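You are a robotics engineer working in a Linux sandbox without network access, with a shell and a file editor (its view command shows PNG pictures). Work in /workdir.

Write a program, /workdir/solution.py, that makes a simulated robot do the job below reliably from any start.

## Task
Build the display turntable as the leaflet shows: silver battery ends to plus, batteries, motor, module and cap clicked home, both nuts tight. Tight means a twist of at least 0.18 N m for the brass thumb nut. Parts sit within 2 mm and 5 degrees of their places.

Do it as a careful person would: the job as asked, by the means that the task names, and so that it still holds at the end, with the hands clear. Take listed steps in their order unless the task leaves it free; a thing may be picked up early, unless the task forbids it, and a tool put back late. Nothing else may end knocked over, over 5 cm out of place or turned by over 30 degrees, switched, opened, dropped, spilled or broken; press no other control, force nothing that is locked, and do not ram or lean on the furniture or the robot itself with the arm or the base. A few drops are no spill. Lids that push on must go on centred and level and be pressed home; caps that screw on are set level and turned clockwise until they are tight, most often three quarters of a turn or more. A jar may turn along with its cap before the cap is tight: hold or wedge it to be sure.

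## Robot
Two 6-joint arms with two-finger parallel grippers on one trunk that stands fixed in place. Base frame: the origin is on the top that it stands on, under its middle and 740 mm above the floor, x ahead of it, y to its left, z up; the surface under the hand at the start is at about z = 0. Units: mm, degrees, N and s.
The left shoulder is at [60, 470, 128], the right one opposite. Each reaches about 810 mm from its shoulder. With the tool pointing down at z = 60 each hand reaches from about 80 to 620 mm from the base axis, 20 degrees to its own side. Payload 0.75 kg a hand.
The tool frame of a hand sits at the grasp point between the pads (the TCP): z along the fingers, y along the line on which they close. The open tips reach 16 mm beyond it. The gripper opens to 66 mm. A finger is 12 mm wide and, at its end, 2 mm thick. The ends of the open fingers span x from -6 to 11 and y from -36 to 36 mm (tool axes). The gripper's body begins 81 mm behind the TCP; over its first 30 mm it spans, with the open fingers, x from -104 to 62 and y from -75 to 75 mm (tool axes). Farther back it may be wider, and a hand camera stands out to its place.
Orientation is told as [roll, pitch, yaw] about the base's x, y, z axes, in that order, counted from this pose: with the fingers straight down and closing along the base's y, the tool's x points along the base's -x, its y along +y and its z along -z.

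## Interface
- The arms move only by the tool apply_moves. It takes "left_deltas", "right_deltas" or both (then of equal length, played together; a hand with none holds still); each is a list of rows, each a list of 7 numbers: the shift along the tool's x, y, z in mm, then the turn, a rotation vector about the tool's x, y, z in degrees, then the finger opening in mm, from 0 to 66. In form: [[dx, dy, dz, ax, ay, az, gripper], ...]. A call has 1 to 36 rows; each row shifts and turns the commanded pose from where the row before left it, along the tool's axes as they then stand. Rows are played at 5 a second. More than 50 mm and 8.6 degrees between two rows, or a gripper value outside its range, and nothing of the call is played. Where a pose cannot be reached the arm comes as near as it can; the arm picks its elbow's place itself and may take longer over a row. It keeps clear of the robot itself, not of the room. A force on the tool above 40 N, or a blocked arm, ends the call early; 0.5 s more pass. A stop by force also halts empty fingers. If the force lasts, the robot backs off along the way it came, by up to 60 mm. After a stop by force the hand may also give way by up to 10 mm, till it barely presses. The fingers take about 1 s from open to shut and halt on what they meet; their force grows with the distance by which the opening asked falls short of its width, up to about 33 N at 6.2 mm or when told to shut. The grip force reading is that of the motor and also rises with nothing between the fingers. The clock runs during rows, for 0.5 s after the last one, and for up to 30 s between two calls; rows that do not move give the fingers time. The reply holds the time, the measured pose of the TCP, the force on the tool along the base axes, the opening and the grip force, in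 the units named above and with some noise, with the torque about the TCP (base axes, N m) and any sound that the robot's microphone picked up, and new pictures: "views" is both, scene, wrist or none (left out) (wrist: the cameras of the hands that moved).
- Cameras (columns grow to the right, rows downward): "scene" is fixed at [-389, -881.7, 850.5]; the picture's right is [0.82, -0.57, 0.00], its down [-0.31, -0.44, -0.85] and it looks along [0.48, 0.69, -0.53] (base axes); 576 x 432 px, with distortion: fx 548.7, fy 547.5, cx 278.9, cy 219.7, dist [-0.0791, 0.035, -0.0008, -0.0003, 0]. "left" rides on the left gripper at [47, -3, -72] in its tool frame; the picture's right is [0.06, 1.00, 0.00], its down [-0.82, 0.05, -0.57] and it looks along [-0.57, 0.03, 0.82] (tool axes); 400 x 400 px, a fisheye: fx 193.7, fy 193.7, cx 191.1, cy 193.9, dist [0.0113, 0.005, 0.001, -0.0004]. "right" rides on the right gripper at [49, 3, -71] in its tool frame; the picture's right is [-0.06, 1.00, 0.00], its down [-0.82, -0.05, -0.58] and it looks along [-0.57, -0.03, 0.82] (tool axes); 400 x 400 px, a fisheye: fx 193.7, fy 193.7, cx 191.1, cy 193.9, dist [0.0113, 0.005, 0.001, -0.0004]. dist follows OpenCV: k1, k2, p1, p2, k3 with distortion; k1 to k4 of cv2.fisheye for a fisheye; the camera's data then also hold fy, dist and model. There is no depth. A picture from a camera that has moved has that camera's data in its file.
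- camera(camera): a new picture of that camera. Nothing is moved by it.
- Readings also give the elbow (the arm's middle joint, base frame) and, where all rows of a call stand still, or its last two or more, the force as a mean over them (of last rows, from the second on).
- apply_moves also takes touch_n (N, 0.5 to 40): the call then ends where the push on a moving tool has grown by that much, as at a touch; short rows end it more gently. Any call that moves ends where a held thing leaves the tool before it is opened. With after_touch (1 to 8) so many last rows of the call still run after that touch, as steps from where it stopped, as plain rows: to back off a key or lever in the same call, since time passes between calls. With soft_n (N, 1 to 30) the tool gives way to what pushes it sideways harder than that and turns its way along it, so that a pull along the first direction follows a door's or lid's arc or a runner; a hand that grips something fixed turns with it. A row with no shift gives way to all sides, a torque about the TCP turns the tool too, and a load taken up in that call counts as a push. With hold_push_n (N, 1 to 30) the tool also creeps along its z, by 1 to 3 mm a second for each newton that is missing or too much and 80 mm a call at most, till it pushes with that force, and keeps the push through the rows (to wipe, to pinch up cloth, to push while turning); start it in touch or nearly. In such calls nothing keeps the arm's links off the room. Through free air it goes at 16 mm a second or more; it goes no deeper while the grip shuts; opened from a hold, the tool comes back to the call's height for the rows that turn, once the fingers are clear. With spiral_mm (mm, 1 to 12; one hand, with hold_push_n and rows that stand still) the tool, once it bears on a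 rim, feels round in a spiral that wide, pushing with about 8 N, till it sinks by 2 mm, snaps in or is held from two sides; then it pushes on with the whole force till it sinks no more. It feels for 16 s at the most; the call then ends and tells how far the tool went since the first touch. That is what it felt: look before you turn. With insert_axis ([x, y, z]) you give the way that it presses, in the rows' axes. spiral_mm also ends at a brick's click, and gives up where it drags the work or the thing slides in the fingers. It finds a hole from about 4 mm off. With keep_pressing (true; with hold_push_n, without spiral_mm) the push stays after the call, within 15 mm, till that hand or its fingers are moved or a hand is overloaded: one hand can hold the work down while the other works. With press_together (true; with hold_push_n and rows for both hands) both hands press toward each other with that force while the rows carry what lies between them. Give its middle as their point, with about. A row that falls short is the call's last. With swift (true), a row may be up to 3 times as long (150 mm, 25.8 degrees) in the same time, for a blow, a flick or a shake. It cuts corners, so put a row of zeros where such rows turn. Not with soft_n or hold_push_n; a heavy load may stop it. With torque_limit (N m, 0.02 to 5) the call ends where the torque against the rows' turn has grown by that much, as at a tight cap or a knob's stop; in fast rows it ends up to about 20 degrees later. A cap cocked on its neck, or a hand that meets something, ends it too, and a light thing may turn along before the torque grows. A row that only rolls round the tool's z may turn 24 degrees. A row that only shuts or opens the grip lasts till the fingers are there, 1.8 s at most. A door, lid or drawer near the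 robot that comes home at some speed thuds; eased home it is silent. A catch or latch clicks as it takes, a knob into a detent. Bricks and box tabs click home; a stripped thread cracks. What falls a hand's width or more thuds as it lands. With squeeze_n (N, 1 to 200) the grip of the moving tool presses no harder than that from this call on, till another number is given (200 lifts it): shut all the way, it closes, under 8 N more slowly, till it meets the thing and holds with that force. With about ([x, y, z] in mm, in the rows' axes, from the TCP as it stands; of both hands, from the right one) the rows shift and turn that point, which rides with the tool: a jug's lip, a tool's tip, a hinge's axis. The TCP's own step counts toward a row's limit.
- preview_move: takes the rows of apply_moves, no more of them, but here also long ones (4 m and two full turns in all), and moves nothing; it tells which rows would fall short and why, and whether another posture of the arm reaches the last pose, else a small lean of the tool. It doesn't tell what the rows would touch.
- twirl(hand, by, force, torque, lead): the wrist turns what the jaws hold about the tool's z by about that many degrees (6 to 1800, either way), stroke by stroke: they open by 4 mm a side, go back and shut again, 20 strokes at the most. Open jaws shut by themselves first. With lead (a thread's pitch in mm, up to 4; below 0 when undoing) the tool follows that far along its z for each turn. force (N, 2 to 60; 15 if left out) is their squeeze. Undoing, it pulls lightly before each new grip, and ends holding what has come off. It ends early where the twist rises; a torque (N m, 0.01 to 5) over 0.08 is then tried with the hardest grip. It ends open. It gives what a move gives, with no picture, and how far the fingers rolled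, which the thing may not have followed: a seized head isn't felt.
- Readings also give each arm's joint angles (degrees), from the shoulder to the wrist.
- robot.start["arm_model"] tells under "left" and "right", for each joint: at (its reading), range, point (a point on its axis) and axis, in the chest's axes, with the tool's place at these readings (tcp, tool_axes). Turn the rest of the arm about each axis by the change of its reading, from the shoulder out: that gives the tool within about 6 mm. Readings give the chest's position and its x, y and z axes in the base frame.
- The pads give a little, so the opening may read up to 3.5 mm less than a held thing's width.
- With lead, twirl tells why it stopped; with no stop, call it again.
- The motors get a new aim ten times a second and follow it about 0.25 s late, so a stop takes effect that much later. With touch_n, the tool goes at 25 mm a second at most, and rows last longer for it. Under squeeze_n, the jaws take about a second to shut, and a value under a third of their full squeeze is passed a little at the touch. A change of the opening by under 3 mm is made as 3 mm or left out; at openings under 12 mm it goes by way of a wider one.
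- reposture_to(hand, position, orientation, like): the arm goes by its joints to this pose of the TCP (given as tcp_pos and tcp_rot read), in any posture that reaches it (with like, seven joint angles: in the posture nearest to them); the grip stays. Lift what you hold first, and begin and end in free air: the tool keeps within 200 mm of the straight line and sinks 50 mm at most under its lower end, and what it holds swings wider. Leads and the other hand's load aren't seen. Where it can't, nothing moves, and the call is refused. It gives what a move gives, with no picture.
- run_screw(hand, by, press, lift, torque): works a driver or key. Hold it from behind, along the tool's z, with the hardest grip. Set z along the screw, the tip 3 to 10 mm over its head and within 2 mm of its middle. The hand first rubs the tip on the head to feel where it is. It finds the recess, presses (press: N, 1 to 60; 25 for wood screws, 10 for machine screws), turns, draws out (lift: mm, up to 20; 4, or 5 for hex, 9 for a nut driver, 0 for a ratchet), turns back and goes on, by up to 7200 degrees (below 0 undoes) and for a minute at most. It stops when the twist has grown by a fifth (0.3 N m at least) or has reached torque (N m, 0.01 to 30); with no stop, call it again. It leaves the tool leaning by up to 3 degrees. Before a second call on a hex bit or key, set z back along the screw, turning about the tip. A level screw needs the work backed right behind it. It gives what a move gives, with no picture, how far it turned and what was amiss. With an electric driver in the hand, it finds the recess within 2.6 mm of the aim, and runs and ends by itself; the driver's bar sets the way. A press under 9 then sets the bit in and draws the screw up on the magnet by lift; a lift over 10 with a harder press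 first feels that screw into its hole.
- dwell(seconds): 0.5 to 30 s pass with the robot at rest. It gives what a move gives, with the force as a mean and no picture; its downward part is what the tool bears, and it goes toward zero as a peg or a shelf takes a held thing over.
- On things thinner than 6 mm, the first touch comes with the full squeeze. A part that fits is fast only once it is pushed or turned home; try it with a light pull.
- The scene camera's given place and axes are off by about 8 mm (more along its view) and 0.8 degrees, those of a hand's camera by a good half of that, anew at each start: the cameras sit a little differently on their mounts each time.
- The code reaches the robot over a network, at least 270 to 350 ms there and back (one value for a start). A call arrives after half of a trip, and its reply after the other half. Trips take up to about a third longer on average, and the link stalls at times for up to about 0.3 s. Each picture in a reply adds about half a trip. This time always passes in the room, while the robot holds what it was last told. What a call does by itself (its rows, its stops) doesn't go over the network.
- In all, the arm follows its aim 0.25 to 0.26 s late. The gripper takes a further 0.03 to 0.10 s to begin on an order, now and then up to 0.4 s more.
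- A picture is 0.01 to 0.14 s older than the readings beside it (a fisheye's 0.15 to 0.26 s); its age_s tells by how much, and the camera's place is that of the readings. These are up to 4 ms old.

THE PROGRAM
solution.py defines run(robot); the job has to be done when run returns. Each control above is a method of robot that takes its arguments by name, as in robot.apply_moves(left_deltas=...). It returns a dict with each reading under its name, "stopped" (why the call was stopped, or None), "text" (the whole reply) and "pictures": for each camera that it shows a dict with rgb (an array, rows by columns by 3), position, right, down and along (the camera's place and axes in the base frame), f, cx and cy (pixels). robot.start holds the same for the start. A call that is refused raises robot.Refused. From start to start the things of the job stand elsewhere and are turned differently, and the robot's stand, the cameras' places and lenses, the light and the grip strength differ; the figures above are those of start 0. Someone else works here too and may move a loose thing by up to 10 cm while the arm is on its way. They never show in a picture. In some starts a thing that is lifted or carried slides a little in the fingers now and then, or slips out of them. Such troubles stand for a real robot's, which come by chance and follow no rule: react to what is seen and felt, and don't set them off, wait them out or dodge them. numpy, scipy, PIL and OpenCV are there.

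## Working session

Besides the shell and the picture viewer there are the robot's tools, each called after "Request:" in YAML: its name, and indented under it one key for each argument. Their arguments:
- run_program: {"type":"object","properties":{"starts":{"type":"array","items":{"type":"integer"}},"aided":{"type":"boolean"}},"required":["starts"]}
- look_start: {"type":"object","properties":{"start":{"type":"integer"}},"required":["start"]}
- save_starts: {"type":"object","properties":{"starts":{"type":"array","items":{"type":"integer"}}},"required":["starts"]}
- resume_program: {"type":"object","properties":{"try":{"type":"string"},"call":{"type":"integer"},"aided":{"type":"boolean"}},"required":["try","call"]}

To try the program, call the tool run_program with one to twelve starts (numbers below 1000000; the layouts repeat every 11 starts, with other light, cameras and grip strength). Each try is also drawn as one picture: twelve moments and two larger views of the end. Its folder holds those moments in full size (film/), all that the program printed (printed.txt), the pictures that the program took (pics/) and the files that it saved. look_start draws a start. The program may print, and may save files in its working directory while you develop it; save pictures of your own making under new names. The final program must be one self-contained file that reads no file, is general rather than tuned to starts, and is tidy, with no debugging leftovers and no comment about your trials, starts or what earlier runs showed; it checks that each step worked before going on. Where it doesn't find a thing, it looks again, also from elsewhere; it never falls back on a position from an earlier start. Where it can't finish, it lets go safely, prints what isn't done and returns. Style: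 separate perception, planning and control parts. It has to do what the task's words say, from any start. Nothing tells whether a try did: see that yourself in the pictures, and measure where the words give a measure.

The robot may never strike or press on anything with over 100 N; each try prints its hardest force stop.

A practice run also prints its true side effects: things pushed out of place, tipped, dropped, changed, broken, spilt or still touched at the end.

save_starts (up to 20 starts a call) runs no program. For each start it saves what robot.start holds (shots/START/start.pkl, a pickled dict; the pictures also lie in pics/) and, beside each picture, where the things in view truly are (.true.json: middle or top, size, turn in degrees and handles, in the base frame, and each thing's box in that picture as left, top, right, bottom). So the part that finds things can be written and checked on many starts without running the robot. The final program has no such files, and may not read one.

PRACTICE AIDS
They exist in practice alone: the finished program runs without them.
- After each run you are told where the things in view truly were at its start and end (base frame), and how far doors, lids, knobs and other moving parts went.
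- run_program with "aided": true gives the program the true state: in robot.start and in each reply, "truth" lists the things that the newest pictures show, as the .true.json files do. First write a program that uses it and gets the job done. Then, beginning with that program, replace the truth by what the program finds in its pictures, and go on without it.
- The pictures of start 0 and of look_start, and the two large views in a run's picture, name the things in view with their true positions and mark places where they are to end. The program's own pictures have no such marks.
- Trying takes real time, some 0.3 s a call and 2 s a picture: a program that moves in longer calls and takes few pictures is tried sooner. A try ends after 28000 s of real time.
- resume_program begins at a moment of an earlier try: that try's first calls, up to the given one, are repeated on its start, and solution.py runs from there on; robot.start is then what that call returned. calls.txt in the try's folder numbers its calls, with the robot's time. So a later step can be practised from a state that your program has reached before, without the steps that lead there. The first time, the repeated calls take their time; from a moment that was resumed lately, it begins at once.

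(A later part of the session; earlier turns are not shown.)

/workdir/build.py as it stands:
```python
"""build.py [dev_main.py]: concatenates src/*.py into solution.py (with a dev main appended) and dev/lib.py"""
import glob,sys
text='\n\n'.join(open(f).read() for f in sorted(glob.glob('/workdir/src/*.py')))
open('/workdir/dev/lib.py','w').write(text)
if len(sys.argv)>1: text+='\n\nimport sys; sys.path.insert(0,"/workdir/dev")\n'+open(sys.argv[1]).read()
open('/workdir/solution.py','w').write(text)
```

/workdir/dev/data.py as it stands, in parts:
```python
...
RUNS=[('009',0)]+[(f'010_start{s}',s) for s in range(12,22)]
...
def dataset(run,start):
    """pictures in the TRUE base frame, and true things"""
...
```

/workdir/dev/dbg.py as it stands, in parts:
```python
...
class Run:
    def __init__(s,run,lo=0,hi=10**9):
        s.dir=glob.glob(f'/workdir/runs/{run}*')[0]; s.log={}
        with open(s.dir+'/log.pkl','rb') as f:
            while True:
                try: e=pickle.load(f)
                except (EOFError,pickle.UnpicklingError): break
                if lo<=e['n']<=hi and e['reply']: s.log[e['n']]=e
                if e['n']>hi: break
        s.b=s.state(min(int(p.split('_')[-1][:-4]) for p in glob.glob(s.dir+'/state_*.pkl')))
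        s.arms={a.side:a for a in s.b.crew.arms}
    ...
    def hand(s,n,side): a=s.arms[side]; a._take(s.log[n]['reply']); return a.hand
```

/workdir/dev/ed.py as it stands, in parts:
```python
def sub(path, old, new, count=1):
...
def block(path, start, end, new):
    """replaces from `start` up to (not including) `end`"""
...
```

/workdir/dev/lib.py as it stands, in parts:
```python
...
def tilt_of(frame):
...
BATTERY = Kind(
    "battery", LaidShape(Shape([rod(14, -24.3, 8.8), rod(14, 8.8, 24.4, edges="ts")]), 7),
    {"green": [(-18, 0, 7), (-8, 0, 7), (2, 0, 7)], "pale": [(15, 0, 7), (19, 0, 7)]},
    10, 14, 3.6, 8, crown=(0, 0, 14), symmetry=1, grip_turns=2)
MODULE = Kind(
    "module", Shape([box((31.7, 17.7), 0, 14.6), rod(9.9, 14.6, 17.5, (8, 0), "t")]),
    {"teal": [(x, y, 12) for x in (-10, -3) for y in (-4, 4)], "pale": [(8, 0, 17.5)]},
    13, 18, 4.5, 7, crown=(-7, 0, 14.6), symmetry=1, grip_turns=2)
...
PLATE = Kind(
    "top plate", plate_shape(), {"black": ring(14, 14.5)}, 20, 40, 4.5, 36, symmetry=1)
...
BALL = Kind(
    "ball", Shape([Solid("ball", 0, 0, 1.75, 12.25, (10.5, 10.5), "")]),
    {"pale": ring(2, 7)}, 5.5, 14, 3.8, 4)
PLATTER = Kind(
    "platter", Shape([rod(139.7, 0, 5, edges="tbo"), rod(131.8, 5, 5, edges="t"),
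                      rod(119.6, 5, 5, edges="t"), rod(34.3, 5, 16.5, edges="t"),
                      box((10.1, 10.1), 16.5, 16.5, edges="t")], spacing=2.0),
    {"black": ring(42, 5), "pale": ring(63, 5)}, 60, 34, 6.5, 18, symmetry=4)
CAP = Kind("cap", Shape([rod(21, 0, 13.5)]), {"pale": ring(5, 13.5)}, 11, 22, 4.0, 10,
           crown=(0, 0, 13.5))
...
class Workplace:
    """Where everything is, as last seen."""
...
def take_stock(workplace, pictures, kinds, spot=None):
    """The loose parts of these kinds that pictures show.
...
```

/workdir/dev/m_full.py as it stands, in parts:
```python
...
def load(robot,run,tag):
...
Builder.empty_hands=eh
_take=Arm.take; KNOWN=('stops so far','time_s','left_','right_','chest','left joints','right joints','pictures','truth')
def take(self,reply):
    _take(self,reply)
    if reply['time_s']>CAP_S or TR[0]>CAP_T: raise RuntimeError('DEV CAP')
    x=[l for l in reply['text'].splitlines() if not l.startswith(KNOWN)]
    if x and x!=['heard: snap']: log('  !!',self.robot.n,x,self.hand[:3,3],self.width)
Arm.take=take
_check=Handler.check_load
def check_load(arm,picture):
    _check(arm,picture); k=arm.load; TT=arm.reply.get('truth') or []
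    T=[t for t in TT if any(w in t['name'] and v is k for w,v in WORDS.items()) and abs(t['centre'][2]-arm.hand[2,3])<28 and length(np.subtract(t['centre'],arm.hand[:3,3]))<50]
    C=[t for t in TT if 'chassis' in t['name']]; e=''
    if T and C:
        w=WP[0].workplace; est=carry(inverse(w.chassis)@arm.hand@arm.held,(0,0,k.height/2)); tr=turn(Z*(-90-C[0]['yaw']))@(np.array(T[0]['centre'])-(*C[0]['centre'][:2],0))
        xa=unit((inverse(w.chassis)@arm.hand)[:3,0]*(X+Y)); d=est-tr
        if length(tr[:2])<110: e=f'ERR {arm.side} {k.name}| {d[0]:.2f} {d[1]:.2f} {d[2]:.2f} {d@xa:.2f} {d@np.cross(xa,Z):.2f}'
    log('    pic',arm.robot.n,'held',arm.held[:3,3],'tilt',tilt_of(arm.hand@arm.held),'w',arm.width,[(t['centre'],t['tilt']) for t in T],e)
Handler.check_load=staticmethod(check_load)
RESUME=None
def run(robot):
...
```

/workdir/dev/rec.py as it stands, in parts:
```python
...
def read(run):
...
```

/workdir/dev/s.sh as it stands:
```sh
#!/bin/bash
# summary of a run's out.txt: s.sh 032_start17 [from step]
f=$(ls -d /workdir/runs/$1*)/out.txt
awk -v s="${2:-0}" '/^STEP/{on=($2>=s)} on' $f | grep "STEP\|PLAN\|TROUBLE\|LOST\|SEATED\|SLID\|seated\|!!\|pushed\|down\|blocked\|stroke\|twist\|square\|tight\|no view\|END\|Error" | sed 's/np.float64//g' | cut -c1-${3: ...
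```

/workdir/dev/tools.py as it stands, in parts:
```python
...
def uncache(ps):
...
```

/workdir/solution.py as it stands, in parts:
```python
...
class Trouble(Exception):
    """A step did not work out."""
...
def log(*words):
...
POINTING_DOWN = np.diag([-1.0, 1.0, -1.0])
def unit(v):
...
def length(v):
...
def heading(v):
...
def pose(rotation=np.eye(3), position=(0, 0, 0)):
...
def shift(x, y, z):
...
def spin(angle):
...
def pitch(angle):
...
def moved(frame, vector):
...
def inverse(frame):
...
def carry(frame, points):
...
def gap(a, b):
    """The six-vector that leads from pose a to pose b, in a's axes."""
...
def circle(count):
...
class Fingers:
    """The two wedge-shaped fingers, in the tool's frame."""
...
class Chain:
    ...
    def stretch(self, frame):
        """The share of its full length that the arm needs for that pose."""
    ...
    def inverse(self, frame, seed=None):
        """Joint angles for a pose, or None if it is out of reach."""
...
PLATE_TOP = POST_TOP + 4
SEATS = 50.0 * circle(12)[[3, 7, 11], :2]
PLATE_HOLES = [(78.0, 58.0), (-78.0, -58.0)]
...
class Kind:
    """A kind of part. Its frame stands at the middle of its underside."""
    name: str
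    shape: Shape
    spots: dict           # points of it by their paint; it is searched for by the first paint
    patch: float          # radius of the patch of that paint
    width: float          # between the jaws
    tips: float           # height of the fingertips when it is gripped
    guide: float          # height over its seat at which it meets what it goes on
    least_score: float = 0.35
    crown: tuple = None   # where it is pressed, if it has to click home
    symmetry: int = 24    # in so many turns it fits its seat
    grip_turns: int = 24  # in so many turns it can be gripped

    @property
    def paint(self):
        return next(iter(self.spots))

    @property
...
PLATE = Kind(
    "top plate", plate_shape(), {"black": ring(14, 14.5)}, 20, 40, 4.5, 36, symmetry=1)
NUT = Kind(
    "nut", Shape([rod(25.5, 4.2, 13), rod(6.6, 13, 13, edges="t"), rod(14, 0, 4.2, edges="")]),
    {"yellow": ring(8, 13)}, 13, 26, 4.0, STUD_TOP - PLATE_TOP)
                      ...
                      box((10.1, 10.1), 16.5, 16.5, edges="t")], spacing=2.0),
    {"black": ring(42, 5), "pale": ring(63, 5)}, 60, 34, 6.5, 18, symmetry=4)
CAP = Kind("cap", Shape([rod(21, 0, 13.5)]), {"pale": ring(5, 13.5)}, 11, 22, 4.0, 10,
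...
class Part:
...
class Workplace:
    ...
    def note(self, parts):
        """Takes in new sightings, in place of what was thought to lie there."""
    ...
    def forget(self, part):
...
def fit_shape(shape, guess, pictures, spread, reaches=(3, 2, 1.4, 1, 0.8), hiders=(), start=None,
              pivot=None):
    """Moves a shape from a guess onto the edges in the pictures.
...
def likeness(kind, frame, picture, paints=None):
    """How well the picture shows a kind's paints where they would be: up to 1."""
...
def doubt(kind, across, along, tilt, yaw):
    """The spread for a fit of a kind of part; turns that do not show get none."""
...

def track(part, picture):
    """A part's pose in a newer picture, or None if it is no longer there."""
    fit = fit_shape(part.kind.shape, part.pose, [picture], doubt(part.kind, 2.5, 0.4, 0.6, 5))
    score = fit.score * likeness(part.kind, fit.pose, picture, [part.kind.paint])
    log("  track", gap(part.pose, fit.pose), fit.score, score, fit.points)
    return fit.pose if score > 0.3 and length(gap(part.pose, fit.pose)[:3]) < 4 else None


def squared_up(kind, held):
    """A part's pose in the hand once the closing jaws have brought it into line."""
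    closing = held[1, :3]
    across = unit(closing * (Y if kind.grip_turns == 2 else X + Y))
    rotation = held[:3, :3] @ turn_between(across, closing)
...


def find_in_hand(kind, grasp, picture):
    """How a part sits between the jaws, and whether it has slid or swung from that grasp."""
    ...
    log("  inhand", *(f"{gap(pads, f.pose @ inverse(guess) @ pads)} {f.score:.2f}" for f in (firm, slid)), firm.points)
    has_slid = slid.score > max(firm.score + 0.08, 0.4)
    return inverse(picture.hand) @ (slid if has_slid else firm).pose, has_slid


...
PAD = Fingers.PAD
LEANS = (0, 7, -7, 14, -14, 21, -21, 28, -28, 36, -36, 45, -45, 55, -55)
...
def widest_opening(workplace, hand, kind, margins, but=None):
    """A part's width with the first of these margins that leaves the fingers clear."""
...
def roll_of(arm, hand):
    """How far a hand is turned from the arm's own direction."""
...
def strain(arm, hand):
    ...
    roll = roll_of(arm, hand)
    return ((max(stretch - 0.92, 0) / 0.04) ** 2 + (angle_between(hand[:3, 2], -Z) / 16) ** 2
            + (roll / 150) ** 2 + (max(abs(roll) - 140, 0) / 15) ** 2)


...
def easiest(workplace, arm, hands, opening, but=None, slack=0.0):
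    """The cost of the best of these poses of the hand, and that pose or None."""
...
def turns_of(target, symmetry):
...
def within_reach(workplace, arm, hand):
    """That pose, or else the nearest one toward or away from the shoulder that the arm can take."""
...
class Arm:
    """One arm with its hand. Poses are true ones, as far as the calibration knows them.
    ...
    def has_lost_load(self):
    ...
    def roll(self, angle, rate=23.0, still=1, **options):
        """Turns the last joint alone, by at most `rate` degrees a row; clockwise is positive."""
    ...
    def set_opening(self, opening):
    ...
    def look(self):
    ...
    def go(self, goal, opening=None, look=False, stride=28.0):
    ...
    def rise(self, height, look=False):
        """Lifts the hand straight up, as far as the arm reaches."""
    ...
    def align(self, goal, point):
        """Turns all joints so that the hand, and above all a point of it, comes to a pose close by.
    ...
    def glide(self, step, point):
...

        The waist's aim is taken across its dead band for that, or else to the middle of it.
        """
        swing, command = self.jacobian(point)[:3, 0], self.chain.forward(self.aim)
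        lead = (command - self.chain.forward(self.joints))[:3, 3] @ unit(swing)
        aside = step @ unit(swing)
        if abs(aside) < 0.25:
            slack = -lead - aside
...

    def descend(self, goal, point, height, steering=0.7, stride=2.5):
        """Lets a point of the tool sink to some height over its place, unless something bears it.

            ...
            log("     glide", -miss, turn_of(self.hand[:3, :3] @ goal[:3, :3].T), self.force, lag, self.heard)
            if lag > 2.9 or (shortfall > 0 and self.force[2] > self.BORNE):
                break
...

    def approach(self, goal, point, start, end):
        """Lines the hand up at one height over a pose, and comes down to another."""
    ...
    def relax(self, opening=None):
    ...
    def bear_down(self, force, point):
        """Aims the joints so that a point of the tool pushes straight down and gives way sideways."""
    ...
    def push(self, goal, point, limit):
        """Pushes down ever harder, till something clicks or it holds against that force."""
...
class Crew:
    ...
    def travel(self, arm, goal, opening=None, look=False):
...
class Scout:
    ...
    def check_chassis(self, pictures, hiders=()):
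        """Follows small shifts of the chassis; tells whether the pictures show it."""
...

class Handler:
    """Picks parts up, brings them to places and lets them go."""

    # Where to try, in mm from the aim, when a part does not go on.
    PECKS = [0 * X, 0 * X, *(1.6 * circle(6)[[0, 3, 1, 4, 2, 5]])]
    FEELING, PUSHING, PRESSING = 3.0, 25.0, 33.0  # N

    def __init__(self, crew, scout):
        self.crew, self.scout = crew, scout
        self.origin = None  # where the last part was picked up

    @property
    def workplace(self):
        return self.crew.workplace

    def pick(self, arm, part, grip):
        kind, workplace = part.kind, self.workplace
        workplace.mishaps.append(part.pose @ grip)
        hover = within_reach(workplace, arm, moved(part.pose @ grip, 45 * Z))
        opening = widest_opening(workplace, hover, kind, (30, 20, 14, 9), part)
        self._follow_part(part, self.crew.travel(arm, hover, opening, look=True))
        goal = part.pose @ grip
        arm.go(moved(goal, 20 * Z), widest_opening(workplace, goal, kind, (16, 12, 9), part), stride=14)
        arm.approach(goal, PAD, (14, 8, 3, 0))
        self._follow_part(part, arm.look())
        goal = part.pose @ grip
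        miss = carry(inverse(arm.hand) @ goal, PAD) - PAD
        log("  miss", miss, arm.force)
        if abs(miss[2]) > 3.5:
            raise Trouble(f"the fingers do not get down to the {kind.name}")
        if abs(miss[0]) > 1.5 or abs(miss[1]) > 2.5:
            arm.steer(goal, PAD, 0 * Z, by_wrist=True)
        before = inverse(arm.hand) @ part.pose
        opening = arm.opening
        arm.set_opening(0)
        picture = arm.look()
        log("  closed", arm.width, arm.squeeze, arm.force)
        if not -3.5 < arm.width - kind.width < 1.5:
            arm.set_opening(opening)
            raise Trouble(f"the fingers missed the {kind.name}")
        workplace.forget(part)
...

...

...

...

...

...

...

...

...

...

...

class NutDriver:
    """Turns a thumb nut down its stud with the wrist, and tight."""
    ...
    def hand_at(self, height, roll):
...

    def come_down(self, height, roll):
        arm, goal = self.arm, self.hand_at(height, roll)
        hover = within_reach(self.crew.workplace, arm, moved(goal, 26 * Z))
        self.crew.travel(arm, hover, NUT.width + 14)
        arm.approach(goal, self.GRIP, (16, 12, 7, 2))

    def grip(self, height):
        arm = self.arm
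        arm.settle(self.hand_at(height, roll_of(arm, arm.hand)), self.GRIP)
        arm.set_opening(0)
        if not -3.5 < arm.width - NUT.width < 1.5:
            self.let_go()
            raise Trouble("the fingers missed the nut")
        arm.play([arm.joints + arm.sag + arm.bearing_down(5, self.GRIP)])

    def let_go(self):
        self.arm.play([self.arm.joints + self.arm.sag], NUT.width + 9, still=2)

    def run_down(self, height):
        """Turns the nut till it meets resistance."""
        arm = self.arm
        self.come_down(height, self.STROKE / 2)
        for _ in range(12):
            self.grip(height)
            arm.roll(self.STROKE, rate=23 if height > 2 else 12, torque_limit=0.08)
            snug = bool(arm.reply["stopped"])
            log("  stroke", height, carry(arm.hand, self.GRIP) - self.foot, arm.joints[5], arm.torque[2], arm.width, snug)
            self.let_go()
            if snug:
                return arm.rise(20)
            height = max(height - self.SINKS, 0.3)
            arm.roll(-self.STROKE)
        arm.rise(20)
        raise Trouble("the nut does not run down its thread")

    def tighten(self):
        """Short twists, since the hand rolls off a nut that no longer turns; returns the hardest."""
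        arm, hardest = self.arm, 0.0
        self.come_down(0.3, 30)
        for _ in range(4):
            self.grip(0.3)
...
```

```bash
cd /workdir/dev; python3 - <<'E'
from ed import *
sub('50_control','''        aside = step @ unit(swing)
''','''        aside, radial = step @ unit(swing), np.cross(unit(swing), Z)
        most = 12 * (1 - self.chain.stretch(command))
        step = step + radial * (np.clip(step @ radial, -most, most) - step @ radial)
''')
sub('50_control','''The waist's aim is taken across its dead band for that, or else to the middle of it.
''','''The waist's aim is taken across its dead band for that, or else to the middle of it.
        The straighter the arm is, the less of a step along it is made at once.
''')
sub('50_control','steering=0.7','steering=0.55')
sub('50_control','lag > 2.9','lag > 3.4')
sub('20_kit','''    least_score: float = 0.35
''','''    least_score: float = 0.35
    overhang: float = 0   # how much higher than that the shaft stands which it goes over
''')
sub('20_kit','20, 40, 4.5, 36, symmetry=1)','20, 40, 4.5, 15,\n    overhang=29, symmetry=1)')
sub('20_kit','60, 34, 6.5, 18, symmetry=4)','60, 34, 6.5, 18, overhang=9, symmetry=4)')
sub('20_kit','SEATS = 50.0','SEATS = 51.3')
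sub('35_finding','has_slid = slid.score > max(firm.score + 0.08, 0.4)','has_slid = slid.score > max(firm.score + 0.14, 0.4)')
block('70_builder','class Handler:','class NutDriver:','''class Handler:
    """Picks parts up, brings them to places and lets them go."""

    # Where to try, in mm from the aim, when a part does not go on.
    PECKS = [0 * X, 0 * X, *(1.5 * circle(6)[[0, 3, 1, 4, 2, 5]])]
    PUSHING = 31.0  # N

    def __init__(self, crew, scout):
        self.crew, self.scout = crew, scout
        self.origin = None  # where the last part was picked up

    @property
    def workplace(self):
        return self.crew.workplace

    def pick(self, arm, part, grip):
        kind, workplace = part.kind, self.workplace
        workplace.mishaps.append(part.pose @ grip)
        hover = within_reach(workplace, arm, moved(part.pose @ grip, 45 * Z))
        opening = widest_opening(workplace, hover, kind, (30, 20, 14, 9), part)
        if not track(part, self.crew.travel(arm, hover, opening, look=True)):
            raise Trouble(f"the {kind.name} has moved")
        self._straddle(arm, part, grip)
        before, opening = inverse(arm.hand) @ part.pose, arm.opening
        arm.set_opening(0)
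        picture = arm.look()
        log("  closed", arm.width, arm.force)
        if not -3.5 < arm.width - kind.width < 1.5:
            arm.set_opening(opening)
            raise Trouble(f"the fingers missed the {kind.name}")
        workplace.forget(part)
        arm.load, arm.grasp, self.origin = kind, squared_up(kind, before), part.pose
        self.check_load(arm, picture)
        arm.grasp = arm.held
        self.check_load(arm, arm.rise(30, look=True))
        workplace.mishaps.pop()

    def _straddle(self, arm, part, grip):
        """Brings the open fingers down on both sides of a part."""
        for _ in range(3):
            goal = part.pose @ grip
            opening = widest_opening(self.workplace, goal, part.kind, (16, 12, 9), part)
            arm.go(moved(goal, 22 * Z), opening, stride=14)
            arm.approach(goal, PAD, 15, 0)
            track(part, arm.look())
            miss = arm.miss(part.pose @ grip, PAD) @ arm.hand[:3, :3]
            log("  miss", miss, arm.force)
            if (abs(miss) < (1.8, 3.5, 2.5)).all():
                return
            arm.rise(22)
        raise Trouble(f"the fingers do not get down to the {part.kind.name}")

    @staticmethod
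    def check_load(arm, picture):
        """Makes sure that the part is still in the hand, and finds how it sits there.

        Tells whether it has slid.
        """
        if arm.has_lost_load():
            raise Trouble(f"the {arm.load.name} has slipped out")
        arm.held, has_slid = find_in_hand(arm.load, arm.grasp, picture)
        if has_slid:
            log("  SLID")
            arm.grasp = arm.held
        return has_slid

    def bring(self, arm, target, symmetry, height):
        """Takes the load to some height over a target; returns the turn of it chosen, and a picture."""
        for _ in range(3):
            hands = [turned @ inverse(arm.held) for turned in turns_of(target, symmetry)]
            goal = easiest(self.workplace, arm, hands, arm.load.width + 4, slack=2.0)[1]
            if goal is None:
                raise Trouble(f"the {arm.load.name} cannot be put there as it is held")
            turned = goal @ arm.held
            picture = self.crew.travel(arm, within_reach(self.workplace, arm, moved(goal, height * Z)), look=True)
            if not self.check_load(arm, picture):
                break
        return turned, picture

    def put_down(self, arm, spot):
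        """Stands the load on a free spot."""
        target, _ = self.bring(arm, spot, 1 if spot is self.origin else 24, 26)
        arm.approach(target @ inverse(arm.held), arm.held[:3, 3], 18, 4)
        self.let_down(arm)

    def let_down(self, arm):
        """Lowers the load where it is till something bears it, and lets it go."""
        kind, place = arm.load, arm.hand @ arm.held
        floor = self.workplace.floor(place[:3, 3])
        arm.heard = ""
        arm.descend(moved(arm.hand, (floor - place[2, 3]) * Z), arm.held[:3, 3], -6, steering=0, stride=2)
        place = arm.hand @ arm.held
        self.release(arm)
        self.workplace.note([Part(kind, shift(*place[:2, 3], floor) @ spin(heading(place[:3, 0])))])

    def release(self, arm):
        opening = widest_opening(self.workplace, arm.hand, arm.load, (16, 12, 9, 6))
        arm.load = None
        arm.relax()
        arm.set_opening(opening)
        arm.rise(30)

    def insert(self, arm, seat, standing_off=0.0):
        """Puts the load into its seat on the chassis, or on it if it stands off by so much.

        Returns the turn of the seat that it chose.
        """
        kind, workplace = arm.load, self.workplace
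        hover = kind.guide + kind.overhang + 24
        for peck in self.PECKS:
            target, picture = self.bring(arm, workplace.chassis @ seat, kind.symmetry, hover)
            seat = inverse(workplace.chassis) @ target
            self.scout.check_chassis([picture], [(kind.shape, arm.hand @ arm.held)])
            target = moved(workplace.chassis @ seat, peck)
            with suppress(Stopped):
                if self._line_up(arm, target, hover - 8) and self._enter(arm, target, standing_off):
                    self.release(arm)
                    return seat
            arm.rise(max(hover - (arm.hand @ arm.held - target)[2, 3], 2))
        raise Trouble(f"the {kind.name} does not go into its place")

    def _line_up(self, arm, target, height):
        """Brings the load down to just over what it goes on; tells whether it is in line there."""
        guide = arm.load.guide
        for _ in range(3):
            arm.approach(target @ inverse(arm.held), arm.held[:3, 3], height, guide + 9)
            if self.check_load(arm, arm.look()):
                return False
            goal, point = target @ inverse(arm.held), arm.held[:3, 3]
            arm.descend(goal, point, guide + 1.5)
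            log("  at", -arm.miss(goal, point))
            if length(arm.miss(goal, point)[:2]) < 1.1:
                return True
            arm.rise(height - guide + 3)
        return False

    def _enter(self, arm, target, standing_off):
        """Lets the load down, and pushes it if it has to click; tells whether it went on."""
        kind, goal, point = arm.load, target @ inverse(arm.held), arm.held[:3, 3]
        height = arm.descend(goal, point, -3.5 if kind.clicks else standing_off - 3, steering=0, stride=2)
        log("  down", height, arm.heard)
        if arm.has_lost_load() or height > (kind.guide - 1.5 if kind.clicks else standing_off + 2.2):
            return False
        if kind.clicks:
            with suppress(Stopped):
                arm.push(goal, point, self.PUSHING)
        return True

    def press_home(self, arm, kind, seat):
        """Presses a part that stands in its seat with the shut fingertips."""
        crown = self.workplace.chassis @ seat @ shift(*kind.crown)
        hands = [turned @ spin(90) @ pitch(lean) @ pose(POINTING_DOWN) @ shift(*-Fingers.TIP)
                 for turned in turns_of(crown, kind.grip_turns) for lean in LEANS[:5]]
        goal = easiest(self.workplace, arm, hands, 0, slack=2.0)[1]
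        if goal is None:
            raise Trouble(f"the {kind.name} cannot be pressed")
        self.crew.travel(arm, within_reach(self.workplace, arm, moved(goal, (kind.guide + 24) * Z)), 0)
        with suppress(Stopped):
            arm.approach(goal, Fingers.TIP, kind.guide + 16, -3)
            arm.push(goal, Fingers.TIP, self.PUSHING + 3)
        height = -arm.miss(goal, Fingers.TIP)[2]
        arm.relax()
        arm.rise(25)
        if "snap" not in arm.heard and height > 1.5:
            raise Trouble(f"the {kind.name} does not click home")


''')
block('70_builder','    def come_down(','    def tighten(','''    def come_down(self, height, roll):
        arm, goal = self.arm, self.hand_at(height, roll)
        hover = within_reach(self.crew.workplace, arm, moved(goal, 26 * Z))
        self.crew.travel(arm, hover, NUT.width + 14)
        arm.approach(goal, self.GRIP, 16, 1)

    def grip(self, height):
        arm = self.arm
        for _ in range(3):
            goal = self.hand_at(height, roll_of(arm, arm.hand))
            if length(arm.miss(goal, self.GRIP)) > 1.2:
                arm.align(goal, self.GRIP)
        log("  grip", -arm.miss(goal, self.GRIP))
        arm.set_opening(0)
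        if not -3.5 < arm.width - NUT.width < 1.5:
            self.let_go()
            raise Trouble("the fingers missed the nut")
        arm.bear_down(3, self.GRIP)

    def let_go(self):
        self.arm.relax(NUT.width + 9)

    def run_down(self, height):
        """Turns the nut till it meets resistance."""
        arm = self.arm
        self.come_down(height, self.STROKE / 2)
        for _ in range(12):
            self.grip(height)
            try:
                arm.roll(self.STROKE, rate=23 if height > 2 else 12, torque_limit=0.08)
            except Stopped:
                log("  snug", height, carry(arm.hand, self.GRIP) - self.foot, arm.joints[5], arm.torque[2], arm.width)
                self.let_go()
                return arm.rise(20)
            log("  stroke", height, carry(arm.hand, self.GRIP) - self.foot, arm.joints[5], arm.torque[2], arm.width)
            self.let_go()
            height = max(height - self.SINKS, 0.3)
            arm.roll(-self.STROKE)
        arm.rise(20)
        raise Trouble("the nut does not run down its thread")

''')
block('35_finding','def track(','def squared_up(','''def track(part, picture):
    """Brings a part's pose up to date; tells whether the picture shows it about where it was."""
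    fit = fit_shape(part.kind.shape, part.pose, [picture], doubt(part.kind, 2.5, 0.4, 0.6, 5))
    score = fit.score * likeness(part.kind, fit.pose, picture, [part.kind.paint])
    log("  track", gap(part.pose, fit.pose), fit.score, score, fit.points)
    found = score > 0.28 and length(gap(part.pose, fit.pose)[:3]) < 4
    if found:
        part.pose = fit.pose
    return found


''')
sub('40_planning','max(stretch - 0.92, 0) / 0.04','max(stretch - 0.89, 0) / 0.05')
sub('./m_full.py','''_take=Arm.take;''','''_take=Arm._take;''')
sub('./m_full.py','''Arm.take=take''','''Arm._take=take''')
sub('./m_full.py','''    _check(arm,picture); k=arm.load;''','''    g0=arm.grasp; res=_check(arm,picture); k=arm.load; arm.robot.note('inhand',kind=k.name,side=arm.side,grasp=g0,held=arm.held);''')
sub('./m_full.py','''for t in T],e)
''','''for t in T],e)
    return res
''')
sub('./m_full.py',"""    if x and x!=['heard: snap']: log""","""    if x and x!=['heard: snap'] and self.robot.n: log""")
E
grep -n "\.sag\|forget_aim\|\.steer\|\.settle\|\.lower\|height_over\|bearing_down\|squeeze\|\.take(" ../src/*.py; sed -i 's/if lo<=e\[.n.\]<=hi and e\[.reply.\]: s.log\[e\[.n.\]\]=e/if e["name"].startswith("note"): s.notes.append(e)\n                elif lo<=e["n"]<=hi and e["reply"]: s.log[e["n"]]=e/; s/s.log={}/s.log={}; s.notes=[]/' dbg.py; sed -i 's/\\|stroke/\\|snug\\|stroke/' s.sh; cd ..; python3 build.py dev/m_full.py; python3 -c "import ast;ast.parse(open('solution.py').read())"
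```

```text
../src/50_control.py:20:        self._forget_aim()
../src/50_control.py:45:    def _forget_aim(self):
../src/50_control.py:103:                self._forget_aim()
```

```bash
cd /workdir/dev; cat > mk_layouts.py <<'E'
"""true layouts with perceived poses -> layouts.pkl"""
from data import *
lib.log=lambda *a: None
out={}
for run,start in RUNS:
    arms,P,T,C=dataset(run,start); w=Workplace(C); parts=[]
    for t in T:
        k=t['kind']; c=np.array(t['centre']); 
        if t['tilt']<4 or k is BALL or (k is BATTERY and t['tilt']<4):
            fr=shift(c[0],c[1],round(t['foot_top_z'][0]))@spin(t['yaw']); src='true'
            if k in (MODULE,PLATE,PLATTER,BATTERY): src='yaw?'
        else: fr=None; src='none'
        if src!='true':
            ps=sorted([p for p in P if p.tag not in('calib','') and length((p.eye-c)[:2])<160],key=lambda p:length(p.eye-c))[:3]
            ps=[p for p in ps if p.side==ps[0].side]
            found=[q for q in take_stock(w,ps,[k],c) if q.kind is k and length((q.middle-c)[:2])<35]
            if not found and k is CAP: pass
            if found: fr=max(found,key=lambda q:q.score).pose; src='seen'
            uncache(ps)
        print(start%11,k.name,c,t['tilt'],t['yaw'],src,None if fr is None else (round(tilt_of(fr)),round(heading(fr[:3,0]))),flush=True)
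        if fr is not None: parts.append((k.name,fr))
    out[start%11]=(C,parts)
    pickle.dump(out,open('layouts.pkl','wb'))
E
nohup python3 mk_layouts.py > mk_layouts.out 2>&1 &
```

```text
(no output)
```

Request:
run_program:
  starts: [13,16,18,19,20,21]
  aided: true

```text
start 13: the program ran to its end; ended at 545 s after 317 calls; force stops 0; side effects: none; picture: runs/035_start13/film.png
truly, at the start (base frame, mm): white gear middle [272.0, -208.0, 17.0], turned -14.0 degrees; yellow gear middle [217.0, -131.0, 17.0], turned 87.0 degrees; blue gear middle [443.0, -332.0, 17.0], turned 150.0 degrees; red drive gear middle [358.0, -348.0, 39.0], turned -90.0 degrees; clear top plate middle [423.0, 285.0, 18.0], turned -90.0 degrees; steel ball middle [302.0, 315.0, 17.0], turned -150.0 degrees; steel ball middle [247.0, 137.0, 17.0], turned 128.0 degrees; black platter middle [418.0, -215.0, 19.0], turned -90.0 degrees; green battery middle [248.0, 458.0, 7.0], turned -1.0 degrees; green battery middle [255.0, 355.0, 17.0], turned -90.0 degrees; brass thumb nut middle [206.0, 75.0, 11.0], turned -21.0 degrees; brass thumb nut middle [205.0, -209.0, 11.0], turned 115.0 degrees; round motor middle [286.0, 229.0, 22.0], turned -134.0 degrees; speed module middle [383.0, 417.0, 16.0], turned 77.0 degrees; silver centre cap middle [501.0, -401.0, 11.0], turned 76.0 degrees; turntable chassis middle [363.0, 10.0, 47.0], turned -90.0 degrees
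truly, at the end (base frame, mm): white gear middle [272.0, -208.0, 17.0], turned -14.0 degrees; yellow gear middle [217.0, -131.0, 17.0], turned 87.0 degrees; blue gear middle [443.0, -332.0, 17.0], turned 150.0 degrees; red drive gear middle [358.0, -348.0, 39.0], turned -90.0 degrees; clear top plate middle [423.0, 285.0, 18.0], turned -90.0 degrees; black platter middle [418.0, -215.0, 19.0], turned -90.0 degrees; green battery middle [381.0, 71.0, 31.0], turned -90.0 degrees; green battery middle [343.0, 71.0, 31.0], turned -89.0 degrees; brass thumb nut middle [205.0, 74.0, 11.0], turned -22.0 degrees; brass thumb nut middle [205.0, -208.0, 11.0], turned 118.0 degrees; round motor middle [286.0, 229.0, 22.0], turned -134.0 degrees; speed module middle [404.0, 32.0, 29.0], turned -89.0 degrees; silver centre cap middle [501.0, -400.0, 11.0], turned 73.0 degrees; yellow paint bottle middle [381.0, -694.0, 41.0], turned -90.0 degrees; needle oil bottle middle [325.0, -694.0, 31.0], turned -90.0 degrees; small colour cup middle [439.0, -694.0, 24.0], turned -90.0 degrees
Trying again: the module does not click home.
Trying again: the module does not click home.
Trying again: the module does not click home.
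Stopped: the module does not click home.
Not done: module, motor, white gear, yellow gear, blue gear, red gear, top plate, nut, nut, ball, ball, ball, platter, cap

start 16: the program ran to its end; ended at 545 s after 310 calls; force stops 0; side effects: none; picture: runs/035_start16/film.png
truly, at the start (base frame, mm): white gear middle [243.0, -73.0, 17.0], turned -168.0 degrees; yellow gear middle [208.0, -146.0, 15.0], turned -131.0 degrees; blue gear middle [337.0, -271.0, 17.0], turned -20.0 degrees; red drive gear middle [351.0, -141.0, 39.0], turned -39.0 degrees; clear top plate middle [460.0, 339.0, 18.0], turned 178.0 degrees; steel ball middle [260.0, 63.0, 17.0], turned -13.0 degrees; steel ball middle [314.0, 145.0, 17.0], turned 155.0 degrees; steel ball middle [346.0, 161.0, 17.0], turned 14.0 degrees; black platter middle [505.0, -367.0, 19.0], turned 18.0 degrees; green battery middle [280.0, 284.0, 17.0], turned -148.0 degrees; green battery middle [214.0, 396.0, 17.0], turned -137.0 degrees; brass thumb nut middle [237.0, 263.0, 17.0], turned -41.0 degrees; brass thumb nut middle [214.0, 159.0, 17.0], turned 102.0 degrees; round motor middle [250.0, 100.0, 22.0], turned -91.0 degrees; speed module middle [279.0, 422.0, 9.0], turned -3.0 degrees; silver centre cap middle [265.0, -400.0, 11.0], turned -20.0 degrees
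truly, at the end (base frame, mm): white gear middle [243.0, -73.0, 17.0], turned -168.0 degrees; yellow gear middle [208.0, -146.0, 15.0], turned -132.0 degrees; blue gear middle [337.0, -271.0, 17.0], turned -20.0 degrees; red drive gear middle [351.0, -141.0, 39.0], turned -39.0 degrees; clear top plate middle [460.0, 339.0, 18.0], turned 178.0 degrees; steel ball middle [260.0, 63.0, 17.0], turned -13.0 degrees; steel ball middle [314.0, 145.0, 17.0], turned 155.0 degrees; steel ball middle [346.0, 161.0, 17.0], turned 14.0 degrees; black platter middle [505.0, -367.0, 19.0], turned 18.0 degrees; green battery middle [381.0, 71.0, 31.0], turned -90.0 degrees; green battery middle [343.0, 71.0, 31.0], turned -89.0 degrees; brass thumb nut middle [237.0, 263.0, 17.0], turned -41.0 degrees; brass thumb nut middle [214.0, 159.0, 17.0], turned 102.0 degrees; round motor middle [250.0, 100.0, 22.0], turned -91.0 degrees; speed module middle [279.0, 422.0, 9.0], turned -3.0 degrees; silver centre cap middle [265.0, -400.0, 11.0], turned -19.0 degrees
Trying again: no way to grip the module is free.
Trying again: no way to grip the module is free.
Trying again: no way to grip the module is free.
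Trying again: no way to grip the module is free.
Trying again: no way to grip the module is free.
Trying again: no way to grip the module is free.
Trying again: no way to grip the module is free.
Trying again: no way to grip the module is free.
Trying again: no way to grip the module is free.
Trying again: no way to grip the module is free.
Stopped: no way to grip the module is free.
Not done: module, motor, white gear, yellow gear, blue gear, red gear, top plate, nut, nut, ball, ball, ball, platter, cap
>CAP_S or TR[0]>CAP_T: raise RuntimeError('DEV CAP')
                                             ^^^^^^^^^^^^^^^^^^^^^^^^^^^^^
RuntimeError: DEV CAP

start 18: the program ran to its end; ended at 2638 s after 1291 calls; force stops 0; side effects: none; picture: runs/035_start18/film.png
truly, at the start (base frame, mm): white gear middle [270.0, -298.0, 15.0], turned -121.0 degrees; yellow gear middle [224.0, -137.0, 17.0], turned -127.0 degrees; blue gear middle [257.0, -219.0, 17.0], turned -113.0 degrees; red drive gear middle [401.0, -243.0, 39.0], turned 79.0 degrees; clear top plate middle [493.0, 419.0, 18.0], turned -173.0 degrees; steel ball middle [252.0, 285.0, 17.0], turned 171.0 degrees; steel ball middle [220.0, 277.0, 17.0], turned 20.0 degrees; steel ball middle [240.0, 30.0, 17.0], turned 88.0 degrees; black platter middle [418.0, -115.0, 19.0], turned -90.0 degrees; green battery middle [304.0, 552.0, 7.0], turned -148.0 degrees; green battery middle [309.0, 425.0, 17.0], turned -6.0 degrees; brass thumb nut middle [220.0, 323.0, 17.0], turned -65.0 degrees; brass thumb nut middle [278.0, -47.0, 17.0], turned -43.0 degrees; round motor middle [219.0, 453.0, 22.0], turned 105.0 degrees; speed module middle [361.0, 249.0, 19.0], turned -105.0 degrees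; silver centre cap middle [496.0, -242.0, 17.0], turned -69.0 degrees
truly, at the end (base frame, mm): white gear middle [334.0, 71.0, 47.0], turned 15.0 degrees; yellow gear middle [361.0, 56.0, 52.0], turned -130.0 degrees; clear top plate middle [362.0, 111.0, 76.0], turned -90.0 degrees; black platter middle [136.0, -62.0, 9.0], turned -59.0 degrees; brass thumb nut middle [420.0, 32.0, 79.0], turned -87.0 degrees; brass thumb nut middle [305.0, 189.0, 79.0], turned -56.0 degrees; round motor middle [326.0, 101.0, 32.0], turned 74.0 degrees; silver centre cap middle [496.0, -242.0, 17.0], turned -69.0 degrees; yellow paint bottle middle [381.0, -594.0, 41.0], turned -90.0 degrees; needle oil bottle middle [325.0, -594.0, 31.0], turned -90.0 degrees; small colour cup middle [439.0, -594.0, 24.0], turned -90.0 degrees; green paint bottle middle [381.0, -652.0, 41.0], turned -90.0 degrees; cleaner bottle middle [381.0, -710.0, 44.0], turned -90.0 degrees; airbrush middle [317.0, -720.0, 17.0], turned -90.0 degrees; airbrush project board middle [461.0, -710.0, 5.0], turned -90.0 degrees; red paint bottle middle [381.0, -768.0, 41.0], turned -90.0 degrees
Trying again: the ball cannot be put there as it is held.
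Trying again: the platter is not where it was seen.
Trying again: the platter is not where it was seen.
Trying again: the platter is not where it was seen.
Trying again: the platter is not where it was seen.
Trying again: the platter is not where it was seen.
Trying again: the platter is not where it was seen.
Trying again: the platter is not where it was seen.
Trying again: the platter is not where it was seen.
Trying again: the platter is not where it was seen.
Stopped: the platter is not where it was seen.
Not done: platter, cap
>CAP_S or TR[0]>CAP_T: raise RuntimeError('DEV CAP')
                                             ^^^^^^^^^^^^^^^^^^^^^^^^^^^^^
RuntimeError: DEV CAP

start 19: the program ran to its end; ended at 2792 s after 1512 calls; force stops 0; side effects: none; picture: runs/035_start19/film.png
truly, at the start (base frame, mm): white gear middle [286.0, -273.0, 17.0], turned 76.0 degrees; yellow gear middle [202.0, -33.0, 14.0], turned 154.0 degrees; blue gear middle [508.0, -254.0, 17.0], turned -112.0 degrees; red drive gear middle [382.0, -266.0, 39.0], turned 158.0 degrees; clear top plate middle [496.0, 440.0, 18.0], turned 3.0 degrees; steel ball middle [235.0, 426.0, 17.0], turned 172.0 degrees; steel ball middle [113.0, 144.0, 7.0], turned -82.0 degrees; steel ball middle [206.0, 240.0, 7.0], turned 117.0 degrees; black platter middle [347.0, -72.0, 19.0], turned 88.0 degrees; green battery middle [325.0, 249.0, 17.0], turned 3.0 degrees; green battery middle [251.0, 567.0, 7.0], turned 168.0 degrees; brass thumb nut middle [217.0, 186.0, 17.0], turned 124.0 degrees; brass thumb nut middle [285.0, 370.0, 17.0], turned -91.0 degrees; round motor middle [258.0, 259.0, 22.0], turned 104.0 degrees; speed module middle [228.0, 315.0, 19.0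], turned -50.0 degrees; silver centre cap middle [271.0, -208.0, 17.0], turned -104.0 degrees
truly, at the end (base frame, mm): white gear middle [334.0, 70.0, 47.0], turned 85.0 degrees; yellow gear middle [361.0, 56.0, 52.0], turned 170.0 degrees; red drive gear middle [363.0, 111.0, 84.0], turned -130.0 degrees; clear top plate middle [362.0, 110.0, 76.0], turned -90.0 degrees; steel ball middle [451.0, 260.0, 17.0], turned -68.0 degrees; black platter middle [364.0, 111.0, 95.0], turned 140.0 degrees; green battery middle [342.0, 171.0, 31.0], turned -89.0 degrees; brass thumb nut middle [420.0, 32.0, 79.0], turned 59.0 degrees; brass thumb nut middle [304.0, 188.0, 79.0], turned -130.0 degrees; round motor middle [326.0, 100.0, 32.0], turned 119.0 degrees; silver centre cap middle [523.0, 94.0, 16.0], turned -176.0 degrees; yellow paint bottle middle [381.0, -594.0, 41.0], turned -90.0 degrees; needle oil bottle middle [325.0, -594.0, 31.0], turned -90.0 degrees; small colour cup middle [439.0, -594.0, 24.0], turned -90.0 degrees; green paint bottle middle [381.0, -652.0, 41.0], turned -90.0 degrees; cleaner bottle middle [381.0, -710.0, 44.0], turned -90.0 degrees
Trying again: the left arm finds no clear way to [105. 144.  64.].
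Trying again: the left arm finds no clear way to [106. 143.  67.].
Trying again: the left arm finds no clear way to [108. 143.  66.].
Trying again: the ball does not go into its place.
Trying again: the ball is not where it was seen.

start 20: the program ran to its end; ended at 2599 s after 1313 calls; force stops 0; side effects: none; picture: runs/035_start20/film.png
truly, at the start (base frame, mm): white gear middle [284.0, -236.0, 17.0], turned 71.0 degrees; yellow gear middle [240.0, 6.0, 17.0], turned 96.0 degrees; blue gear middle [226.0, -135.0, 17.0], turned 89.0 degrees; red drive gear middle [356.0, -302.0, 37.0], turned 174.0 degrees; clear top plate middle [423.0, 385.0, 18.0], turned -90.0 degrees; steel ball middle [335.0, 241.0, 17.0], turned 148.0 degrees; steel ball middle [204.0, 87.0, 7.0], turned -14.0 degrees; steel ball middle [301.0, 235.0, 17.0], turned 162.0 degrees; black platter middle [418.0, -115.0, 19.0], turned -90.0 degrees; green battery middle [325.0, 470.0, 17.0], turned -81.0 degrees; green battery middle [223.0, 292.0, 17.0], turned 152.0 degrees; brass thumb nut middle [311.0, -20.0, 17.0], turned 33.0 degrees; brass thumb nut middle [206.0, 202.0, 12.0], turned 66.0 degrees; round motor middle [233.0, 354.0, 22.0], turned 126.0 degrees; speed module middle [207.0, 438.0, 16.0], turned -44.0 degrees; silver centre cap middle [434.0, -278.0, 17.0], turned -104.0 degrees
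truly, at the end (base frame, mm): yellow gear middle [361.0, 56.0, 52.0], turned 97.0 degrees; red drive gear middle [363.0, 110.0, 84.0], turned -153.0 degrees; clear top plate middle [362.0, 110.0, 76.0], turned -91.0 degrees; steel ball middle [415.0, 110.0, 80.0], turned -172.0 degrees; steel ball middle [495.0, 45.0, 17.0], turned -101.0 degrees; black platter middle [418.0, -115.0, 19.0], turned -90.0 degrees; brass thumb nut middle [305.0, 188.0, 79.0], turned 51.0 degrees; brass thumb nut middle [420.0, 32.0, 79.0], turned 142.0 degrees; silver centre cap middle [434.0, -278.0, 17.0], turned -104.0 degrees; turntable chassis middle [362.0, 110.0, 47.0], turned -90.0 degrees; turntable leaflet middle [628.0, 120.0, 133.0], turned -90.0 degrees; turntable project board middle [363.0, 110.0, 7.0], turned -90.0 degrees; yellow paint bottle middle [381.0, -594.0, 41.0], turned -90.0 degrees; needle oil bottle middle [325.0, -594.0, 31.0], turned -90.0 degrees; green paint bottle middle [381.0, -652.0, 41.0], turned -90.0 degrees; cleaner bottle middle [381.0, -710.0, 44.0], turned -90.0 degrees
Trying again: the ball cannot be put there as it is held.
Trying again: the ball does not go into its place.
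Trying again: the ball is not where it was seen.
Trying again: the ball does not go into its place.
Trying again: the ball is not where it was seen.
Trying again: the ball does not go into its place.
Trying again: the ball is not where it was seen.
Trying again: the ball does not go into its place.
Trying again: the ball is not where it was seen.
Trying again: the ball is not where it was seen.
>CAP_S or TR[0]>CAP_T: raise RuntimeError('DEV CAP')
                                             ^^^^^^^^^^^^^^^^^^^^^^^^^^^^^
RuntimeError: DEV CAP

start 21: the program ran to its end; ended at 496 s after 223 calls; force stops 0; side effects: none; picture: runs/035_start21/film.png
truly, at the start (base frame, mm): white gear middle [266.0, -382.0, 17.0], turned -93.0 degrees; yellow gear middle [181.0, -132.0, 17.0], turned -110.0 degrees; blue gear middle [171.0, -275.0, 17.0], turned -70.0 degrees; red drive gear middle [358.0, -399.0, 39.0], turned -70.0 degrees; clear top plate middle [360.0, 353.0, 18.0], turned 95.0 degrees; steel ball middle [438.0, 225.0, 17.0], turned -39.0 degrees; steel ball middle [270.0, 102.0, 17.0], turned 60.0 degrees; steel ball middle [232.0, 105.0, 17.0], turned 136.0 degrees; black platter middle [388.0, -279.0, 19.0], turned -179.0 degrees; green battery middle [211.0, 161.0, 17.0], turned 38.0 degrees; green battery middle [375.0, 206.0, 17.0], turned -89.0 degrees; brass thumb nut middle [165.0, 32.0, 17.0], turned -81.0 degrees; brass thumb nut middle [245.0, -262.0, 17.0], turned -60.0 degrees; round motor middle [309.0, 154.0, 22.0], turned 24.0 degrees; speed module middle [154.0, 198.0, 15.0], turned 169.0 degrees; silver centre cap middle [434.0, -413.0, 17.0], turned 171.0 degrees
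truly, at the end (base frame, mm): white gear middle [266.0, -382.0, 17.0], turned -93.0 degrees; yellow gear middle [181.0, -132.0, 17.0], turned -110.0 degrees; blue gear middle [171.0, -275.0, 17.0], turned -70.0 degrees; red drive gear middle [358.0, -399.0, 39.0], turned -70.0 degrees; clear top plate middle [360.0, 353.0, 18.0], turned 95.0 degrees; steel ball middle [438.0, 225.0, 17.0], turned -39.0 degrees; steel ball middle [270.0, 102.0, 17.0], turned 60.0 degrees; steel ball middle [232.0, 105.0, 17.0], turned 136.0 degrees; black platter middle [388.0, -279.0, 19.0], turned -179.0 degrees; green battery middle [293.0, 21.0, 32.0], turned -91.0 degrees; green battery middle [330.0, 21.0, 31.0], turned -90.0 degrees; brass thumb nut middle [165.0, 32.0, 17.0], turned -81.0 degrees; brass thumb nut middle [245.0, -262.0, 17.0], turned -60.0 degrees; round motor middle [309.0, 154.0, 22.0], turned 24.0 degrees; speed module middle [354.0, -18.0, 29.0], turned -95.0 degrees; silver centre cap middle [434.0, -413.0, 17.0], turned 171.0 degrees
Trying again: the module does not click home.
Trying again: the module does not click home.
Trying again: the module does not click home.
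Stopped: the module does not click home.
Not done: module, motor, white gear, yellow gear, blue gear, red gear, top plate, nut, nut, ball, ball, ball, platter, cap
```

```bash
cd /workdir; for s in 13 21; do grep -n "STEP 2" -A400 runs/035_start$s/out.txt | grep "PLAN\|push\|at \[\|down\|TROUB\|ERR\|!!" | cut -c1-170 | head -24; echo; done
```

```text
98-PLAN module left 2.99 14.00 False
115-    pic 230 held [ 3.82 -0.22 20.26] tilt 0.71 w 17.30 [([422.0, 30.0, 71.0], 2)] ERR left module| -0.42 0.12 -1.73 0.13 -0.42
121-    pic 235 held [ 3.62 -0.33 20.4 ] tilt 0.44 w 17.30 [([417.0, 30.0, 44.0], 1)] ERR left module| 0.10 -0.02 -1.56 -0.02 0.10
125-  at [ 0.34 -0.16  9.07]
130-  down 4.27 
131-     push 6.00 [-0.41 -0.33  3.94] [-2.2  1.6  6. ] 
132-     push 11.00 [-0.49 -0.11  3.7 ] [ 1.2 -4.6 10.3] 
133-     push 16.00 [-0.36 -0.08  3.24] [ 3.8 -8.  15. ] 
134-     push 21.00 [-0.41  0.09  3.  ] [ 2.2 -5.1 19.6] 
135-     push 26.00 [-0.17  0.47  2.95] [ 5.7 -9.3 24. ] 
136-     push 31.00 [-0.23  0.61  2.73] [-0.3 -2.4 26.1] 
137-     push 31.00 [-0.16  0.77  2.52] [ 3.3 -7.1 24.8] 
148-     push 6.00 [4.09 0.02 4.45] [ 2.8 -3.2  9.1] 
149-     push 11.00 [2.54 0.09 4.2 ] [ 4.4 -3.2 13.6] 
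150-     push 16.00 [-0.66 -0.08  4.2 ] [ 2.9 -2.  18. ] 
151-     push 21.00 [-0.74 -0.08  4.05] [ 5.3 -5.4 20.6] 
152-     push 26.00 [-0.75  0.02  3.81] [ 5.9 -7.2 25.5] 
153-     push 31.00 [-0.76  0.07  3.55] [ 9.2 -9.6 31.9] 
154-     push 34.00 [-0.94  0.1   3.51] [-3.   5.  28.5] 
155-     push 34.00 [-0.92  0.24  3.55] [-2.   4.7 28.4] 
156-TROUBLE the module does not click home
166-     push 6.00 [ 1.83 -0.09  4.41] [ 5.1 -5.8 10.2] 
167-     push 11.00 [ 0.55 -0.31  4.06] [ 4.5 -4.5 14.4] 
168-     push 16.00 [ 0.47 -0.27  3.92] [-1.2  3.8 15. ] 

86-PLAN module left 2.54 14.00 False
113-  at [ 0.64 -0.02  7.57]
118-  down 4.98 
119-     push 6.00 [-0.59 -0.48  4.56] [-1.1  0.   5.5] 
120-     push 11.00 [-0.52  0.72  3.82] [ 1.9 -4.6 12. ] 
121-     push 16.00 [-0.53  0.81  3.69] [ 0.8 -5.5 14. ] 
122-     push 21.00 [-0.37  1.11  3.56] [ 1.5 -5.7 17.8] 
123-     push 26.00 [-0.25  1.22  3.45] [  4.8 -11.7  23.2] 
124-     push 31.00 [-0.47  1.32  3.25] [ 3.2 -9.1 27.2] 
125-     push 31.00 [-0.49  1.38  3.16] [ 4.4 -8.5 25.8] 
134-     push 6.00 [ 1.03 -1.97  4.99] [-3.7  9.4  4.7] 
135-     push 11.00 [ 0.95 -1.94  4.71] [ 5.3 -6.  13. ] 
136-     push 16.00 [ 0.64 -1.84  4.45] [ 2.5  0.1 14.7] 
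137-     push 21.00 [ 0.59 -1.8   4.21] [ 7.7 -9.2 20.5] 
138-     push 26.00 [ 0.49 -1.79  3.99] [  9.4 -12.3  27.5] 
139-     push 31.00 [ 0.45 -1.66  3.77] [ 7.8 -8.9 29.9] 
140-     push 34.00 [ 0.6  -1.26  3.43] [ 10.5 -13.8  34.6] 
141-     push 34.00 [ 0.55 -1.2   3.44] [  9.2 -13.2  33.4] 
142-TROUBLE the module does not click home
152-     push 6.00 [0.17 0.46 4.89] [ 1.7 -2.4  9.2] 
153-     push 11.00 [0.14 0.46 4.7 ] [ 6.4 -9.5 12.7] 
154-     push 16.00 [0.02 0.6  4.45] [ 7.6 -7.6 16.1] 
155-     push 21.00 [0.11 0.91 4.21] [ 3.8 -4.4 20.8] 
156-     push 26.00 [0.06 0.99 3.99] [ 2.2  0.3 22.2] 
```

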